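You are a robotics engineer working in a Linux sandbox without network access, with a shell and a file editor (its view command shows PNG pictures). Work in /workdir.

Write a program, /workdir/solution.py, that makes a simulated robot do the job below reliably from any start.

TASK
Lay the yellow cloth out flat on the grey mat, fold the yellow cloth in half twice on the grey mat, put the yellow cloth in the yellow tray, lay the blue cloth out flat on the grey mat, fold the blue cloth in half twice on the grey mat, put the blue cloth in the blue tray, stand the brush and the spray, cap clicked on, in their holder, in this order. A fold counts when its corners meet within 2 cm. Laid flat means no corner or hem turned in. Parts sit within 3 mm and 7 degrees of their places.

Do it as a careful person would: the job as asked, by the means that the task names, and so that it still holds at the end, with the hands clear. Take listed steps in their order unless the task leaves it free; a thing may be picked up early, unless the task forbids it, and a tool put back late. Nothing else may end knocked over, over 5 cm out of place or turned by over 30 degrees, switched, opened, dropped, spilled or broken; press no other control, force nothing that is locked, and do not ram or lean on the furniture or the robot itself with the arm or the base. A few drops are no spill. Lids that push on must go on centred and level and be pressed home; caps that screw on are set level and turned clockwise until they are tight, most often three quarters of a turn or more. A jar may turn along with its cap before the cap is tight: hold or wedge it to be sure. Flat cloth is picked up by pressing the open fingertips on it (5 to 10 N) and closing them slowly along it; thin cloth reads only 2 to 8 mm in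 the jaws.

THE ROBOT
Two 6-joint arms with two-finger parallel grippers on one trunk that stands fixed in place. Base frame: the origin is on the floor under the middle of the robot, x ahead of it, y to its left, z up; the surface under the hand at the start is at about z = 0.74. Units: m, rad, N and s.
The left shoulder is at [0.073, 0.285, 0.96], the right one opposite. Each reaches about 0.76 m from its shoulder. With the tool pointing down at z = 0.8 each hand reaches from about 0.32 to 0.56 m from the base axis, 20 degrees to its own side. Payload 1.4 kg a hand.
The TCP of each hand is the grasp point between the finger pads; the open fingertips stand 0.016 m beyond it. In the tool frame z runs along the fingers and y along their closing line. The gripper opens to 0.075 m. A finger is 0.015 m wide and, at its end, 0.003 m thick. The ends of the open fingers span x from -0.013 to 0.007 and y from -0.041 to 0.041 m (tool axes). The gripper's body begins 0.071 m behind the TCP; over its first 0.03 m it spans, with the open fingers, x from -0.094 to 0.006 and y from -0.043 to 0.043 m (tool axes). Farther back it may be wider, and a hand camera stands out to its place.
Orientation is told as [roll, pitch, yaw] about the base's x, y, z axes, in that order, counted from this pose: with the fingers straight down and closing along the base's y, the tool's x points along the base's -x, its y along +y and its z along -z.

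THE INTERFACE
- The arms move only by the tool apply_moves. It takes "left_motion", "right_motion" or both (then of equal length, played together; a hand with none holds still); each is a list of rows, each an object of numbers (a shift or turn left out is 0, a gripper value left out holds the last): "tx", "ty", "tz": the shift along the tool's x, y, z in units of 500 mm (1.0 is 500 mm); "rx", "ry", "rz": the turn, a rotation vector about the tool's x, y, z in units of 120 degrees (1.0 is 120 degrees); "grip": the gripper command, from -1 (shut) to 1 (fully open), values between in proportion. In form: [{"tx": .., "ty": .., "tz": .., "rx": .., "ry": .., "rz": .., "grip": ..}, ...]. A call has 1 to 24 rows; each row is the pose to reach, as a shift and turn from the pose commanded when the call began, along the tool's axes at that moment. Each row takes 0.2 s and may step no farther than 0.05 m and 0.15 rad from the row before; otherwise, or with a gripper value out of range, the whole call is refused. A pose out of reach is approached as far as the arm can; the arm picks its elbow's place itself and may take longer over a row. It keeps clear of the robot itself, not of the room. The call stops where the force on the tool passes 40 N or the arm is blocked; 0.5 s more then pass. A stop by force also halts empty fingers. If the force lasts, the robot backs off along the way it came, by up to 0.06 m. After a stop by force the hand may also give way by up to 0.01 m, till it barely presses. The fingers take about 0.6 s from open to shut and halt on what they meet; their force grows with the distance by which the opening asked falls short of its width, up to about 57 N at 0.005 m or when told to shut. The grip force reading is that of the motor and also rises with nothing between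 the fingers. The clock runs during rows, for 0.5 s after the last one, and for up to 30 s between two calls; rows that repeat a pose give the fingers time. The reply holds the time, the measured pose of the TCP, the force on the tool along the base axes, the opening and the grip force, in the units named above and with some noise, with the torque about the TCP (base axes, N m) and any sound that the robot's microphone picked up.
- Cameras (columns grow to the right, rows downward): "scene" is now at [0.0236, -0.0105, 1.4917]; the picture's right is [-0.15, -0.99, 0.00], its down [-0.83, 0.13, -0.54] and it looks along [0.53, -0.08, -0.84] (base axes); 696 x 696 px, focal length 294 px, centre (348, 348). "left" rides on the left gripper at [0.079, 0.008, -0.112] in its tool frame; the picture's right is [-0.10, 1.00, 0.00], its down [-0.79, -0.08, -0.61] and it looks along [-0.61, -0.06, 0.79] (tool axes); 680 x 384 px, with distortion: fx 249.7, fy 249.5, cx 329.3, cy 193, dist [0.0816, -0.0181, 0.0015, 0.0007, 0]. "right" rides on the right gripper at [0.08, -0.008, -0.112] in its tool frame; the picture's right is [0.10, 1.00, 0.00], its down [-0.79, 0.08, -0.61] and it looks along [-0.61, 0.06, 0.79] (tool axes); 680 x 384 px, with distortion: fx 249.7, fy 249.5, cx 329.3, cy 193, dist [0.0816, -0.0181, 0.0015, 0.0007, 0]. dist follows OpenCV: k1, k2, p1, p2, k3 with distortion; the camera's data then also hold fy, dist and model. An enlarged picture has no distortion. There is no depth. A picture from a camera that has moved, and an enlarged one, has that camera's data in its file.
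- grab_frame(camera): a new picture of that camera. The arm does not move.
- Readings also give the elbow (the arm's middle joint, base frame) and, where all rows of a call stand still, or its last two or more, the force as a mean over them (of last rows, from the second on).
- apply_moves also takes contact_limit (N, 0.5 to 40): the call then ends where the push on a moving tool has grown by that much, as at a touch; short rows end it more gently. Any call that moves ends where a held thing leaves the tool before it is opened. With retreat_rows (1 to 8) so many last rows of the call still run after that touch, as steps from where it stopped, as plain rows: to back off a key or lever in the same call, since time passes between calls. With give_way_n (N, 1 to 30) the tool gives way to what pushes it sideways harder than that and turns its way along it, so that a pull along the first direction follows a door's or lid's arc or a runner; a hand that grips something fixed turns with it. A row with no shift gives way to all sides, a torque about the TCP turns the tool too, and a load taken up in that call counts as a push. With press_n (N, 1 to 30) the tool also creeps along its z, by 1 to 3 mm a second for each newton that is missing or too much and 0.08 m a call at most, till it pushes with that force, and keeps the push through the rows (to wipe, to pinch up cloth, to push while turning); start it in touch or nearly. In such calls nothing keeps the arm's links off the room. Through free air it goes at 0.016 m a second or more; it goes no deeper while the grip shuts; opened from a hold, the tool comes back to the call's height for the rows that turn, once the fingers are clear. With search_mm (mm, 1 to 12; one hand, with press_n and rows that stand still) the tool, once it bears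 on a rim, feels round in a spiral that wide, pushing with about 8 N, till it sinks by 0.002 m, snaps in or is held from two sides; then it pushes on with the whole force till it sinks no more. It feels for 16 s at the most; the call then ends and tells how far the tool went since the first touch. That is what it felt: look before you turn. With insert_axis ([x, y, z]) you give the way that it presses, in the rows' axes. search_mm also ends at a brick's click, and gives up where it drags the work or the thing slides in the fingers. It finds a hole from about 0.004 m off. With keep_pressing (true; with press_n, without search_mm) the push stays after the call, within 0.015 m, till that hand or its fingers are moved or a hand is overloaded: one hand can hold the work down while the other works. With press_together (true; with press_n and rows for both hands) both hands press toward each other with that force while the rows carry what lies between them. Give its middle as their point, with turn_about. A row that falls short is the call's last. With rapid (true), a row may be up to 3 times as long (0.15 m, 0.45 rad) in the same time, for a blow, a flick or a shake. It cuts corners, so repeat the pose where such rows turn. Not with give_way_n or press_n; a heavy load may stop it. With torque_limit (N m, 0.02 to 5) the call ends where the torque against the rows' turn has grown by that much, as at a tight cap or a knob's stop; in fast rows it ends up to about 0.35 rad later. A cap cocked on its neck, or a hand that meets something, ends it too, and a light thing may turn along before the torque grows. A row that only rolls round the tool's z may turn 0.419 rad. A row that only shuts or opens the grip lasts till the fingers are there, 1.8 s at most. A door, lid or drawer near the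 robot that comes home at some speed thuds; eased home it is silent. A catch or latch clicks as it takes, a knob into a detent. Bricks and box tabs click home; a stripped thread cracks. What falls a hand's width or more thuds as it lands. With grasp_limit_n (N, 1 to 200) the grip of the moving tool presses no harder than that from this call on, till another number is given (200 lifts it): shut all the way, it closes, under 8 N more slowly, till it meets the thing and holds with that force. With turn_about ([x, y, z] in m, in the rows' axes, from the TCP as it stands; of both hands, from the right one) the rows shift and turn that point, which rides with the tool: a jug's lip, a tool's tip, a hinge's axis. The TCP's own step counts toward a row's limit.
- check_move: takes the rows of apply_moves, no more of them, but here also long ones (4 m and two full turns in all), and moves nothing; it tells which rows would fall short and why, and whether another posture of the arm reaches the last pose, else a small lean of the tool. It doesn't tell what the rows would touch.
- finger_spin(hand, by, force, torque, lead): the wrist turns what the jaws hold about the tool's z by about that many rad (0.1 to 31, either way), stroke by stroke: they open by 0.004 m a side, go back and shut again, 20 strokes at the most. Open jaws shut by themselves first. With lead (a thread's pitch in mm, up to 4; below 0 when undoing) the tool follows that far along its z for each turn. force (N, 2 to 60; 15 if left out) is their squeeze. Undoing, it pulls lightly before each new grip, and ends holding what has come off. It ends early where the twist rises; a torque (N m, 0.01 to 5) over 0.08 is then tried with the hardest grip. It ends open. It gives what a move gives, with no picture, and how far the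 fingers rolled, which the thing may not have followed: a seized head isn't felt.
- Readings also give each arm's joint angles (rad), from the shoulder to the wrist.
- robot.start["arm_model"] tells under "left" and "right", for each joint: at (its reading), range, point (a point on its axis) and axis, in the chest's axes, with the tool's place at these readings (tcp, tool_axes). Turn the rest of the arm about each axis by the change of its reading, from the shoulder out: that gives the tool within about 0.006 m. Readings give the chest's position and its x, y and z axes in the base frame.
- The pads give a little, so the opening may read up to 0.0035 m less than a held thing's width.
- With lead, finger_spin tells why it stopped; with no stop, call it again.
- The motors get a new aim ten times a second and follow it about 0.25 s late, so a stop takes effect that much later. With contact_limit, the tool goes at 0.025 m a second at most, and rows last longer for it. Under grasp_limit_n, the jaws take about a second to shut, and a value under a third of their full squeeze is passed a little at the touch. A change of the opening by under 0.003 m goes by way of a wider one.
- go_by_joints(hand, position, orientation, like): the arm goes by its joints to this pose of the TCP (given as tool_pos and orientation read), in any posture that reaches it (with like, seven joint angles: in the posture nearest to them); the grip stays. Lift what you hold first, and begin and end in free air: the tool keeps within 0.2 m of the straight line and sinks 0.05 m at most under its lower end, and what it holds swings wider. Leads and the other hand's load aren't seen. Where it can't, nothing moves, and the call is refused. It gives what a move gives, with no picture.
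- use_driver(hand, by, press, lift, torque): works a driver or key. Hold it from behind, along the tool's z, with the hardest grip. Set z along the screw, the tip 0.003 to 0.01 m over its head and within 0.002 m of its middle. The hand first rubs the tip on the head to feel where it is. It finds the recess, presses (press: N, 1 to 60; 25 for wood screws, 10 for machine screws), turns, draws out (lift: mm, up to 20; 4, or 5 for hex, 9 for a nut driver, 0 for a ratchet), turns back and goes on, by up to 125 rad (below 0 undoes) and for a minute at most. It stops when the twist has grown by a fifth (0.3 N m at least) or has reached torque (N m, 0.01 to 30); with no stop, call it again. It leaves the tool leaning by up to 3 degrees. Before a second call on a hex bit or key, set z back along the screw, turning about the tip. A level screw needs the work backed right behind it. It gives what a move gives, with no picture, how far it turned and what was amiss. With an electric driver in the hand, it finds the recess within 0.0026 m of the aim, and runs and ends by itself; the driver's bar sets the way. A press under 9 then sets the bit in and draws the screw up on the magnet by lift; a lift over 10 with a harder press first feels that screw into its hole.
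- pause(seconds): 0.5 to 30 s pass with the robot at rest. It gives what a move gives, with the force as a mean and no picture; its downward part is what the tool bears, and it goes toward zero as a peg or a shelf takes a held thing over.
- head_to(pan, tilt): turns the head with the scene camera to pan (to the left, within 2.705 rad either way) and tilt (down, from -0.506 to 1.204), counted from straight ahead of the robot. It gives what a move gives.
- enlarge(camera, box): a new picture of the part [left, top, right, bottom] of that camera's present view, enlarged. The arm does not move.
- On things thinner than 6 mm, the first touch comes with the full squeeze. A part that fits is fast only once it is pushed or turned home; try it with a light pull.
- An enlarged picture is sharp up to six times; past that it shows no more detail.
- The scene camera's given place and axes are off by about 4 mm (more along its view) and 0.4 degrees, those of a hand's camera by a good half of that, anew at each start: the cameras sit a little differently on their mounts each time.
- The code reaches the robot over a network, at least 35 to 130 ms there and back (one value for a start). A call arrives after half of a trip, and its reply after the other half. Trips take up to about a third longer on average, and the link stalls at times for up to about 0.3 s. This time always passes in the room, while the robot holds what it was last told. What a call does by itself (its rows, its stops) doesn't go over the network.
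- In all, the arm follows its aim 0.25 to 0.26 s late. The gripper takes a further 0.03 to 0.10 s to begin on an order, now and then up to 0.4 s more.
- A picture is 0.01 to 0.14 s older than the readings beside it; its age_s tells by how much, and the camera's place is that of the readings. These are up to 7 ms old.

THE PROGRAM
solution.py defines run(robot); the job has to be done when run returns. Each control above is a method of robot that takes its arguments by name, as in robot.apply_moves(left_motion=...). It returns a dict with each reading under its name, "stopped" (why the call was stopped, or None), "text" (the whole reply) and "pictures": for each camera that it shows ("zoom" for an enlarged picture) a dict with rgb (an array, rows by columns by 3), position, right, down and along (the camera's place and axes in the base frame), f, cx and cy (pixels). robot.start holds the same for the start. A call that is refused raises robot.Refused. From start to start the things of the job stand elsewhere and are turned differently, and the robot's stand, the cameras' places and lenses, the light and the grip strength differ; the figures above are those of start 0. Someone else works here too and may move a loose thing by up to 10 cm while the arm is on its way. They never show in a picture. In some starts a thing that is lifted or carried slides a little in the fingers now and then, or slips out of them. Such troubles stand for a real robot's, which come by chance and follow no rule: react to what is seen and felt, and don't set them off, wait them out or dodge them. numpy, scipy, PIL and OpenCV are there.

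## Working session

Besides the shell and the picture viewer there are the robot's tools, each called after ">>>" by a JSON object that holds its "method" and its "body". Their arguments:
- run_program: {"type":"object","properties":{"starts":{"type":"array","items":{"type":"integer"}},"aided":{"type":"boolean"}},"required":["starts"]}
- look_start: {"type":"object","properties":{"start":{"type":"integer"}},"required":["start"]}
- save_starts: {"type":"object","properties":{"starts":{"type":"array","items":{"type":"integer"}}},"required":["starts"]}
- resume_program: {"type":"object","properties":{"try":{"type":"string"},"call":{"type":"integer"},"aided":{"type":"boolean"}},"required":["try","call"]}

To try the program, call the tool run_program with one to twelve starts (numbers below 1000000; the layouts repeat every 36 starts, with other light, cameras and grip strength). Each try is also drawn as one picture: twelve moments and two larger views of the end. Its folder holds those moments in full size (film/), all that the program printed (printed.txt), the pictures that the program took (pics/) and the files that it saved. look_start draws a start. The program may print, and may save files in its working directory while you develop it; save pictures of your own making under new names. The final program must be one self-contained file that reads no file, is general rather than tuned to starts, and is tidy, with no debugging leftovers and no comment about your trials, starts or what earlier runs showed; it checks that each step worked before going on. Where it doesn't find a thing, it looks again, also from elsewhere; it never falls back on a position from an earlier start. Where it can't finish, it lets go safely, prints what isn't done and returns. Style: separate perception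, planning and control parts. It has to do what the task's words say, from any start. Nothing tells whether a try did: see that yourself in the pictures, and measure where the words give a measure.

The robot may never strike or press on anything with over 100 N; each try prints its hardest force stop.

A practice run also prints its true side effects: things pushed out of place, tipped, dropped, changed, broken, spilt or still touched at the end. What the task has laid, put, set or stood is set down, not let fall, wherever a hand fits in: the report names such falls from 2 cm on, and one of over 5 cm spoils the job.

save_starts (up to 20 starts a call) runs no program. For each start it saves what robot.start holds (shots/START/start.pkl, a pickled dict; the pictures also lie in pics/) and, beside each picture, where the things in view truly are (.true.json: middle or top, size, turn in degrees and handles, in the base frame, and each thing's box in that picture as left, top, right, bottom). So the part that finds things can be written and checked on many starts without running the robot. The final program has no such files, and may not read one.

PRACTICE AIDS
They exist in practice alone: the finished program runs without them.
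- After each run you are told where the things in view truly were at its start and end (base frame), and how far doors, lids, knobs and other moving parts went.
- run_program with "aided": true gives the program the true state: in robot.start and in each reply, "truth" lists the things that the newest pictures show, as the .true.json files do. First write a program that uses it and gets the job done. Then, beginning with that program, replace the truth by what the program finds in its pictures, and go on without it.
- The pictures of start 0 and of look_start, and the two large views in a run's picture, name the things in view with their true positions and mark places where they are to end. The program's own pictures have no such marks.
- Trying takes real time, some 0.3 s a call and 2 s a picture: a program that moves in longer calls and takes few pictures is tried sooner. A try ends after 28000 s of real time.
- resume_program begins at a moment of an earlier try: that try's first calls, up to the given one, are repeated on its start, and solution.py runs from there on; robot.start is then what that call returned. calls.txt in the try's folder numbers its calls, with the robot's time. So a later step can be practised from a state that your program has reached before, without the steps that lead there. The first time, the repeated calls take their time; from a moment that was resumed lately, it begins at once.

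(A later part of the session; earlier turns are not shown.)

View /tmp/a.jpg

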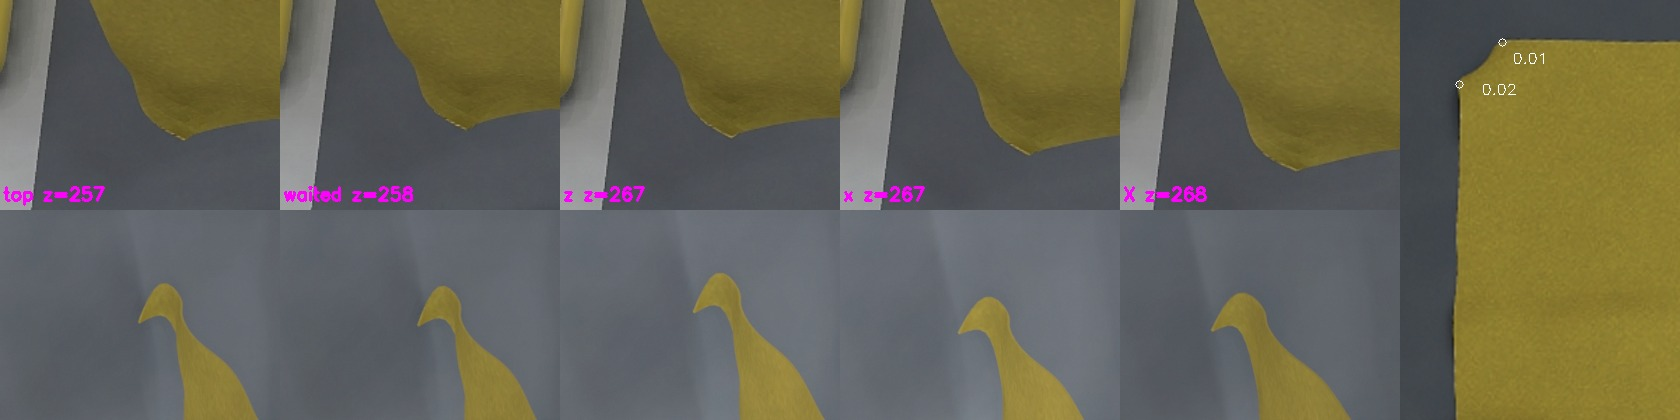

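```bash
cd /workdir && wc -l src/*.py && cat src/80_clothjob.py
```

```text
    26 src/00_head.py
   264 src/10_geometry.py
   167 src/20_calib.py
   297 src/30_cloth.py
   203 src/35_items.py
   208 src/40_plan.py
   393 src/45_clothplan.py
   108 src/47_itemplan.py
   274 src/50_control.py
    49 src/60_setup.py
   191 src/70_clothhands.py
   121 src/75_itemhand.py
   236 src/80_clothjob.py
   125 src/85_itemjob.py
  2662 total


# ----------------------------------------------------------------------------
# The job: one cloth
# ----------------------------------------------------------------------------

LOOSE, FLAT, HALVED, QUARTERED, STOWED = range(5)


class ClothJob:
    """Lays one cloth flat, folds it twice and puts it into its tray, looking at it after every action."""

    ACTIONS = 60
    STATES = ("is not laid flat", "is not folded", "is folded only once", "is not in its tray")
    GOOD_HEM, POOR_HEM = 0.4, -0.6

    def __init__(self, motion, cameras, room, colour, side):
        self.cameras, self.room, self.colour, self.side, self.trays = cameras, room, colour, side, room.trays
        self.hands = ClothHands(motion, cameras, room, colour, self.undisturbed)
        self.overview = self.tray = self.cloth = self.quad = None
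        self.state = LOOSE
        self.spine = self.crease = None  # the directions in which the first and the second fold lie
        self.held = np.zeros(2)  # the direction of the edge last held, the longer the less it is worth holding again
        self.layings = []  # the ways in which the cloth has been laid down since it was last spread
        self.tried = Counter()  # remedies since it was last laid down
        self.fresh, self.drawn_corners = True, []
        self.last = "heap"  #DEV

    def survey(self):
        return self.cameras.scene(self.room.mat.place([[-0.22, -0.2 * self.side], [0.26, 0.45 * self.side]]))

    def find_tray(self):
        self.overview = self.survey()
        if not (self.tray and tray_is_at(self.overview, self.colour, self.tray)):
            self.tray = find_tray(self.overview, self.colour) or self.cameras.glance(lambda view: find_tray(view, self.colour))
            if not self.tray:
                raise Failed(f"the {self.colour} tray was not found")
            self.room.things[self.colour + " tray"] = rim_balls(self.tray)
            self.trays[self.colour] = self.tray
            DBG(' TRAY', self.colour, self.room.mat.offset(self.tray.middle).round(3), np.degrees(self.tray.yaw).round())

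    def look(self):
        self.find_tray()
        cloth = find_cloth(self.overview, self.colour, self.tray)
        if cloth is None and self.state != QUARTERED:
            cloth = self.cameras.glance(lambda view: find_cloth(view, self.colour, self.tray))
        self.cloth = cloth and (find_cloth(self.cameras.scene(cloth.outline[::10], 0.02, 0.02), self.colour, self.tray) or cloth)
        self.quad = self.cloth and Quad(self.cloth)
        SEEN(self, self.last)  #DEV

    def undisturbed(self):
        now = self.survey()
        if has_moved(self.overview, now, self.colour): DBG(' DISTURBED'); SAVE('before', self.overview); SAVE('moved', now)  #DEV
        return not has_moved(self.overview, now, self.colour)

    def assess(self):
        """How far the job has got: a step on from before, as far as before, or back at the start."""
        cloth, quad, half = self.cloth, self.quad, CLOTH_SIDE / 2
        if cloth is None:
            if self.state != QUARTERED:
                raise Failed(f"the {self.colour} cloth was not found")
            SAVE('tray', self.cameras.scene(self.tray.middle, 0.11))
            return STOWED
        if self.state >= HALVED and self.crease is not None and is_folded(cloth, quad, self.crease, half, half):
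            return QUARTERED
        if self.state >= FLAT and self.spine is not None and is_folded(cloth, quad, self.spine, CLOTH_SIDE, half):
            return HALVED
        return FLAT if is_flat(cloth, quad) and overhang(self.room.mat, cloth.outline) < 0.002 else LOOSE

    def remedy(self, key, most, planner, action, *arguments):
        """Plan and do something that leaves the cloth lying, at most so many times. Returns whether it was tried."""
        plan = self.tried[planner, key] < most and planner(self.room, self.cloth, self.quad, *arguments)
        if plan:
            self.last = planner.__name__[5:]  #DEV
            self.tried[planner, key] += 1
            action(plan)
        return bool(plan)

    def shift(self):
        return self.remedy(None, 4, plan_shift, self.hands.slide)

    def stretch(self):
        """Draw a pleat out, as long as that makes the cloth larger."""
        return self.remedy(round(self.cloth.area / 0.002), 1, plan_stretch, self.hands.slide)

    def mend_corner(self):
        """Open a corner that is rumpled or turned in."""
        quad = self.quad
        for k in np.argsort(-quad.corner_gaps):
            key = tuple(quad.corners[k] > quad.middle)
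            lift, pull = (plan_corner_lift, self.hands.lift, k), (plan_corner_pull, self.hands.slide, k)
            remedies = [(1, pull), (2, lift)] if quad.corner_gaps[k] > 0.022 else [(1, lift), (1, pull), (2, lift)]
            if self.cloth.sharpness(quad.corners[k]) <= SHARP and any(self.remedy(key, most, *way) for most, way in remedies):
                return True
        return False

    def laid(self, how, held=(0.0, 0.0)):
        self.last = how  #DEV
        self.fresh = False
        self.layings.append(how)
        self.held = np.asarray(held)
        self.tried.clear()

    def hang(self, least, hems=None):
        """Hang the cloth by its likeliest hem, rather another than the last times. Returns whether one is good enough."""
        def repeats(hem):
            return max(0.0, norm(self.held) + 2 * self.held @ left_of(unit(hem.ends[0] - hem.ends[1]))) / 3

        best = None
        hems = hems or self.cloth.hems() + [self.quad.hem(k, self.cloth) for k in range(4) if self.cloth.area > SPREAD_AREA]
        for score, hem in sorted(((hem.score - 0.6 * repeats(hem), hem) for hem in hems), key=lambda pair: -pair[0])[:6]:
            if score < least or best and -3 * score > best[0]:
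                break
            cost, plan = plan_hang(self.room, self.cloth, hem) or (np.inf, None)
            DBG(' hem', hem.ends.round(3).tolist(), round(score, 2), round(cost, 2), plan and (plan.onward[0], plan.ramp))
            if plan and (best is None or cost - 3 * score < best[0]):
                best = cost - 3 * score, plan, hem
        if best:
            _, plan, hem = best
            if self.hands.hang(plan):
                self.laid("hang", plan.onward * (min(repeats(hem), 1.0) + 1))
            else:
                self.held = 2 * left_of(unit(hem.ends[0] - hem.ends[1]))
        return bool(best)

    def unhook(self):
        """Lift the cloth off a tray that it lies on, so that it does not tow that along. Returns whether it had to."""
        trays = [tray for tray in self.trays.values() if contact(self.cloth, tray) is not None]
        plan = trays and self.layings[-2:] != ["unhook"] * 2 and plan_unhook(self.room, self.cloth, trays[0])
        if plan:
            self.layings.append("unhook")
            self.last = "unhook"  #DEV
            DBG(' unhook', [p.place.round(3) for p in plan.pinches.values()], plan.onward.round(2))
            self.hands.drag(plan, 0.1)
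        return bool(plan)

    def span(self):
        """Hang the cloth by two tips that lie far apart. Returns whether there was a way to."""
        pairs = [(norm(a.place - b.place) + 0.04 * (a.square + b.square), (a.place, b.place))
                 for a, b in itertools.combinations(self.cloth.corners, 2) if norm(a.place - b.place) > 0.17]
        plans = (plan_span(self.room, self.cloth, tips) for _, tips in sorted(pairs, key=lambda pair: -pair[0])[:4])
        plan = next(filter(None, plans), None)
        if plan:
            self.laid("span")
            self.hands.span(plan)
        return bool(plan)

    def drag(self, height):
        """Draw the cloth onto the mat by a corner. Returns whether there was a way to."""
        things = [balls[0, :2] for name, balls in self.room.things.items() if name in (BRUSH.name, SPRAY.name, CAP.name)]
        plan = plan_opening_drag(self.room, self.cloth, things, height, self.drawn_corners[-2:])
        if plan:
            (hand, pinch), = plan.pinches.items()
            DBG(' drag', height, hand, pinch.place.round(3), plan.way[-1][hand].tip.round(3), len(plan.way))
            if self.hands.drag(plan):
                self.laid("drag")
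                self.drawn_corners += [pinch.place, plan.way[-1][hand].tip[:2]]
            else:
                self.drawn_corners.append(pinch.place)
        return bool(plan)

    def smooth(self):
        """Do the next thing for a cloth that lies spread. Returns whether there is any."""
        self.layings.clear()
        beyond = overhang(self.room.mat, self.cloth.outline)
        astray = beyond > 0.03 or beyond > 0.002 and abs(skew_of(self.quad, self.room.mat)) > 0.3
        return (astray and (self.hang(self.GOOD_HEM) or self.shift())
                or self.quad.lengths.min() < 0.243 and (self.stretch() or self.hang(self.GOOD_HEM))
                or self.mend_corner()
                or beyond >= 0.002 and is_flat(self.cloth, self.quad) and self.shift()
                or self.hang(self.POOR_HEM))

    def untangle(self):
        """Do the next thing for a cloth that lies in a heap or in several layers. Returns whether there is any."""
        wide = self.cloth.area > SPREAD_AREA
        if not wide and (self.unhook() or (self.fresh or norm(self.cloth.middle - self.room.mat.middle) > 0.17) and self.drag(DRAG_HEIGHT)):
            return True
        hangs = len(list(itertools.takewhile("hang".__eq__, reversed(self.layings))))
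        others = [how for how in self.layings if how != "hang"]
        return (self.hang(self.POOR_HEM + 0.5 * hangs - 2.0 * wide - 0.4 * (self.layings[-1:] == ["span"]))
                or others[-1:] != ["span"] and self.span()
                or self.drag(LIFT_HEIGHT) or self.drag(DRAG_HEIGHT) or self.span() or self.hang(-np.inf))

    def unfold(self):
        """Open a first fold that has gone wrong by its upper hem. Returns whether there is one."""
        return (self.layings[-1:] == ["fold"] and self.crease is None and self.spine is not None
                and self.hang(-np.inf, [self.quad.hem(self.quad.facing(-self.spine), self.cloth)]))

    def flatten(self):
        if not (self.unfold() or is_spread(self.cloth, self.quad) and self.smooth() or self.untangle()):
            raise Failed(f"the hands have no way to the {self.colour} cloth")
        self.spine = self.crease = None

    def halve(self):
        plan = plan_first_fold(self.room, self.quad, self.side)
        if not plan:
            return self.flatten()
        DBG(' fold1', np.degrees(heading(plan.onward)).round(), trail_of(plan), {h: (p.place.round(3).tolist(), round(float(p.lean), 1)) for h, p in plan.pinches.items()})
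        if self.hands.fold(plan, doubled=False):
            self.laid("fold", 3 * plan.onward)
            self.last = "fold1"  #DEV
            self.spine = plan.onward

    def quarter(self):
        k = self.quad.facing(self.spine)
        spine, hem = self.quad.midpoints[[k, k - 2]]
        plan = plan_second_fold(self.room, spine, hem, self.tray)
        if not plan:
            return self.flatten()
        DBG(' fold2', np.degrees(heading(plan.onward)).round(), 'spine', spine.round(3), {h: (p.place.round(3).tolist(), round(float(p.lean), 1)) for h, p in plan.pinches.items()})
        if self.hands.fold(plan, doubled=True):
            self.laid("fold", 3 * plan.onward)
            self.last = "fold2"  #DEV
            self.spine, self.crease = left_of(plan.onward) * np.sign(spine[1] - hem[1]), plan.onward

    def stow(self):
        k = int(np.argmax(self.quad.corners @ (self.spine + self.crease)))
        inward = self.quad.inward(k)
        corner = self.cloth.outline[(self.cloth.outline @ inward).argmin()]
        plan = plan_stow(self.room, corner, inward, self.tray)
        if not plan:
            return self.flatten()
        self.last = "stowed"  #DEV
        SAVE('empty', self.cameras.scene(self.tray.middle, 0.11))
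        self.hands.drag(plan, 0.1, 0.003)

    def do(self):
        for _ in range(self.ACTIONS):
            self.look()
            self.state = self.assess()
            DBG('STATE', self.state)
            if self.state == STOWED:
                return
            DEV_HOOK(self)  #DEV
            (self.flatten, self.halve, self.quarter, self.stow)[self.state]()
        raise Failed(f"the {self.colour} cloth {self.STATES[self.state]}")
```

```bash
cd /workdir && cat src/70_clothhands.py
```

```text
# ----------------------------------------------------------------------------
# Control: pinching, carrying and smoothing cloth
# ----------------------------------------------------------------------------

class ClothHands(Hands):
    """Carries out the plans for a cloth. Each ends with the hands parked, and tells whether the cloth was handled."""

    EMPTY = 0.0005  # the most that jaws read which have shut on nothing
    SMOOTHING, TOP_LAYER, ALL_LAYERS = 4.0, 7.0, 23.0  # how hard the fingertips press
    SHUT, OPEN = np.linspace(1, 0, 10)[1:], np.linspace(0, 1, 9)[1:]
    SWEEP, TOP = 0.014, 0.02

    def __init__(self, motion, cameras, room, colour, undisturbed):
        super().__init__(motion, cameras, room)
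        self.colour, self.undisturbed = colour, undisturbed

    def reach(self, pinches):
        """Whether the hands have got above these pinches, with the cloth still lying as it was seen."""
        return self.approach({hand: pinch.pose(0.04) for hand, pinch in pinches.items()},
                             {hand: pinch.opening for hand, pinch in pinches.items()}) and self.undisturbed()

    def land(self, poses, force):
        above = {hand: pose.moved(0.008 * UP) for hand, pose in poses.items()}
        self.motion.move(by_hand([above]), speed=0.15)
        self.motion.settle(above, reach=0.002, turn=0.008, tries=2)
        leads = self.motion.press(poses, force)
        DBG(' landed', force, STATE(self.motion, poses), 'miss', [((self.motion.pose(h).tip - p.tip)[:2] * 1e3).round(1).tolist() for h, p in poses.items()])
        return leads

    def pressed_pose(self, hand, pose, lead):
        return self.motion.arms[hand].reading_for(pose).led(lead)

    def stroke(self, pinches, leads, floor, shares):
        """Take the pressed jaws through these shares of their opening. The hand trembles, so that the rows keep their pace."""
        step, rows = shares[1] - shares[0], {hand: [] for hand in pinches}
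        for (hand, pinch), (k, share) in itertools.product(pinches.items(), enumerate(shares)):
            pose = self.pressed_pose(hand, pinch.pose(floor, pinch.opening * np.clip(share + step / 2, 0, 1)), leads[hand])
            shift = 0.001 * (k % 2) * along(pinch.yaw) - np.sign(step) * min(0.007, 0.0035 * (k + 1)) * pinch.drift
            rows[hand].append((pose.moved(np.r_[shift, 0.0]), pinch.opening * share))
        self.motion.play(rows, persist=True)

    def pinch(self, pinches, force=TOP_LAYER, floor=0.001, is_good=lambda hand: True):
        """Whether each hand has got hold of the cloth. One that has not smooths it out again, and tries harder."""
        if not self.reach(pinches):
            return False
        missed, leads = pinches, {}
        for more in (0.0, 4.0, 8.0):
            leads.update(self.land({hand: pinch.pose(floor) for hand, pinch in missed.items()}, force + more))
            SNAP(self, missed, 'landed')
            self.stroke(missed, leads, floor, self.SHUT)
            DBG(' closed', STATE(self.motion, missed))
            SNAP(self, missed, 'closed')
            missed = {hand: pinch for hand, pinch in missed.items() if self.motion.width(hand) < self.EMPTY or not is_good(hand)}
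            if not missed:
                return True
            self.stroke(missed if more < 8.0 else pinches, leads, floor, self.OPEN)
        return False

    def has_all_layers(self, hand, pinch):
        """Whether the cloth has been drawn in from both sides of the hand, with no layer left lying."""
        view = self.cameras.whole(hand)
        flaps = flap_lengths(view, self.colour, self.motion.pose(hand).tip[:2], pinch.yaw)
        DBG(' flaps', hand, (flaps * 1e3).round(), self.motion.pose(hand).tip[:2].round(4).tolist(), round(pinch.yaw, 3))
        SAVE('flaps', view)
        return flaps.sum() < CLOTH_SIDE - 0.016 and np.ptp(flaps) < 0.017

    def carry(self, way, speed):
        self.motion.move(by_hand(way), speed=speed, persist=True)
        DBG(' carried', STATE(self.motion, way[0]))

    def gap(self):
        return norm(self.motion.pose("left").tip - self.motion.pose("right").tip)

    def let_go(self, poses, opening):
        self.motion.settle(poses, reach=0.004, turn=0.05, tries=1)
        SNAP(self, poses, 'down')
        self.motion.grip(dict.fromkeys(poses, opening))

    def spread(self, pinches, onward):
        """Set the held hem down, sweeping back so that it points outward, and open the jaws along the table."""
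        motion, ahead, back = self.motion, np.r_[onward, 0.0], self.SWEEP + 0.009
        down = {hand: pinch.pose(0.001, 0.0).moved(-back * ahead) for hand, pinch in pinches.items()}
        top = {hand: pose.moved(self.TOP * UP + self.SWEEP * ahead) for hand, pose in down.items()}
        self.carry([{hand: pose.moved(0.006 * UP) for hand, pose in top.items()}], 0.12)
        motion.settle(top, reach=0.003, turn=0.015, tries=2)
        SNAP(self, pinches, 'top')
        low = {hand: pose.moved(0.004 * UP) for hand, pose in down.items()}
        motion.move({hand: [pose.moved(-0.006 * ahead)] for hand, pose in low.items()}, speed=0.05, persist=True,
                    leads={hand: Pose(motion.lead(hand).p * UP, motion.lead(hand).R) for hand in pinches})
        motion.settle(low, reach=0.005, turn=0.012, tries=1)
        leads = {hand: Pose(lead.p + ahead * (0.005 - lead.p @ ahead), lead.R)
                 for hand, lead in motion.press(down, self.SMOOTHING).items()}
        DBG(' pressed', STATE(motion, pinches))
        SNAP(self, pinches, 'pressed')
        motion.play({hand: [(self.pressed_pose(hand, pinch.pose(0.001, pinch.opening * np.clip((k - 1) / 8, 0, 1)), leads[hand])
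                             .moved(-back * ahead * max(0.0, 1 - (k + 1) / 4)), pinch.opening * np.clip((k - 2) / 8, 0, 1))
                            for k in range(11)] for hand, pinch in pinches.items()}, persist=True)
        DBG(' spread', STATE(motion, pinches), [round(1e3 * (p.pose(0.001).tip - motion.pose(h).tip) @ ahead) for h, p in pinches.items()])
        SNAP(self, pinches, 'spread')

    def hang(self, plan):
        held = self.pinch(plan.pinches)
        if held:
            self.carry(plan.way, 0.18)
            gap = min(plan.gap + 0.004, self.gap() - 0.002)
            DBG(' gap', round(gap, 3), round(plan.gap, 3))
            AIR(self)
            way, pinches = plan_laying(self.room, plan, gap) or plan_laying(self.room, plan, plan.gap)
            self.carry(way, 0.16)
            self.spread(pinches, plan.onward)
        self.park(plan.pinches, 0.05)
        return held

    def span(self, plan):
        held = self.pinch(plan.pinches)
        if held:
            self.carry(plan.way, 0.18)
            for gap in np.arange(plan.gap + 0.025, 0.34, 0.025):
                way = span_way(self.room, plan, gap)
                if way:
                    self.carry(way[:1], 0.15)
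                if not way or self.gap() < gap - 0.012:
                    break
            DBG(' gap', round(self.gap(), 3), round(plan.gap, 3))
            AIR(self)
            way = next(filter(None, (span_way(self.room, plan, gap) for gap in np.linspace(self.gap(), plan.gap, 3))))
            self.carry(way, 0.16)
            self.let_go(way[-1], 0.025)
        self.park(plan.pinches, 0.05)
        return held

    def lift(self, pinches):
        """Raise the pinched cloth a little, set it down again and smooth it out."""
        held = self.pinch(pinches)
        if held:
            pinches = {hand: pinch.undone(self.motion.pose(hand).tip[:2]) for hand, pinch in pinches.items()}
            self.carry([{hand: pinch.pose(0.024, 0.0) for hand, pinch in pinches.items()}], 0.08)
            SNAP(self, pinches, 'raised')
            leads = self.land({hand: pinch.pose(0.001, 0.0) for hand, pinch in pinches.items()}, self.SMOOTHING)
            self.stroke(pinches, leads, 0.001, self.OPEN)
            DBG(' reopened', STATE(self.motion, pinches), [p.place.round(3) for p in pinches.values()])
            SNAP(self, pinches, 'reopened')
        self.park(pinches, 0.05)
        return held

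    def drag(self, plan, speed=0.15, floor=0.001):
        held = self.pinch(plan.pinches, floor=floor)
        if held:
            self.carry(plan.way, speed)
            self.let_go(plan.way[-1], 0.025)
        self.park(plan.pinches, 0.05)
        return held

    def fold(self, plan, doubled):
        force, floor = (self.ALL_LAYERS, 0.002) if doubled else (self.TOP_LAYER, 0.001)
        held = self.pinch(plan.pinches, force, floor, lambda hand: self.has_all_layers(hand, plan.pinches[hand]))
        if held:
            self.carry(plan.way[:2], 0.11)  #DEV
            SNAP(self, plan.pinches, 'lifted')
            AIR(self)
            plan.way = plan.way[2:]  #DEV
            *down, clear, beyond = plan.way
            self.carry(down[:-2], 0.11); SNAP(self, plan.pinches, 'low'); down = down[-2:]  #DEV
            self.carry(down[:1], 0.11); SNAP(self, plan.pinches, 'dragged'); down = down[-1:]  #DEV
            self.carry(down, 0.11)
            self.let_go(down[-1], 0.018)
            self.carry([clear], 0.06)
            self.motion.settle(clear, reach=0.003, turn=0.05, tries=1)
            self.carry([beyond], 0.06)
            SNAP(self, plan.pinches, 'free')
        self.park(plan.pinches, 0.05)
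        return held

    def slide(self, plan):
        motion, reached = self.motion, self.reach(plan.pinches)
        if reached:
            poses = {hand: pinch.pose(0.001) for hand, pinch in plan.pinches.items()}
            self.land(poses, self.SMOOTHING)
            rows, count = {}, 4 + int(max(map(norm, plan.shifts.values())) / 0.008)
            for hand, pose in poses.items():
                arm, shift, start = motion.arms[hand], np.r_[plan.shifts[hand], 0.0], motion.command[hand]
                end = arm.overcoming(arm.reading_for(pose), arm.reading_for(pose.moved(shift)))
                end = end.led(arm.give(pose, self.SMOOTHING * (0.8 * unit(shift) - 1.5 * UP))) if shift.any() else start
                rows[hand] = [(start.towards(end, min(1.0, (k + 1) / count)), 0.0) for k in range(count + 1)]
            motion.play(rows, persist=True)
            DBG(' slid', STATE(motion, poses), [((motion.pose(h).tip - p.tip)[:2] * 1e3).round().tolist() for h, p in poses.items()], [(d * 1e3).round().tolist() for d in plan.shifts.values()])
            motion.move({hand: [motion.pose(hand).moved(0.012 * UP)] for hand in poses}, speed=0.1, persist=True)
        self.park(plan.pinches, 0.04)
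        return reached
```

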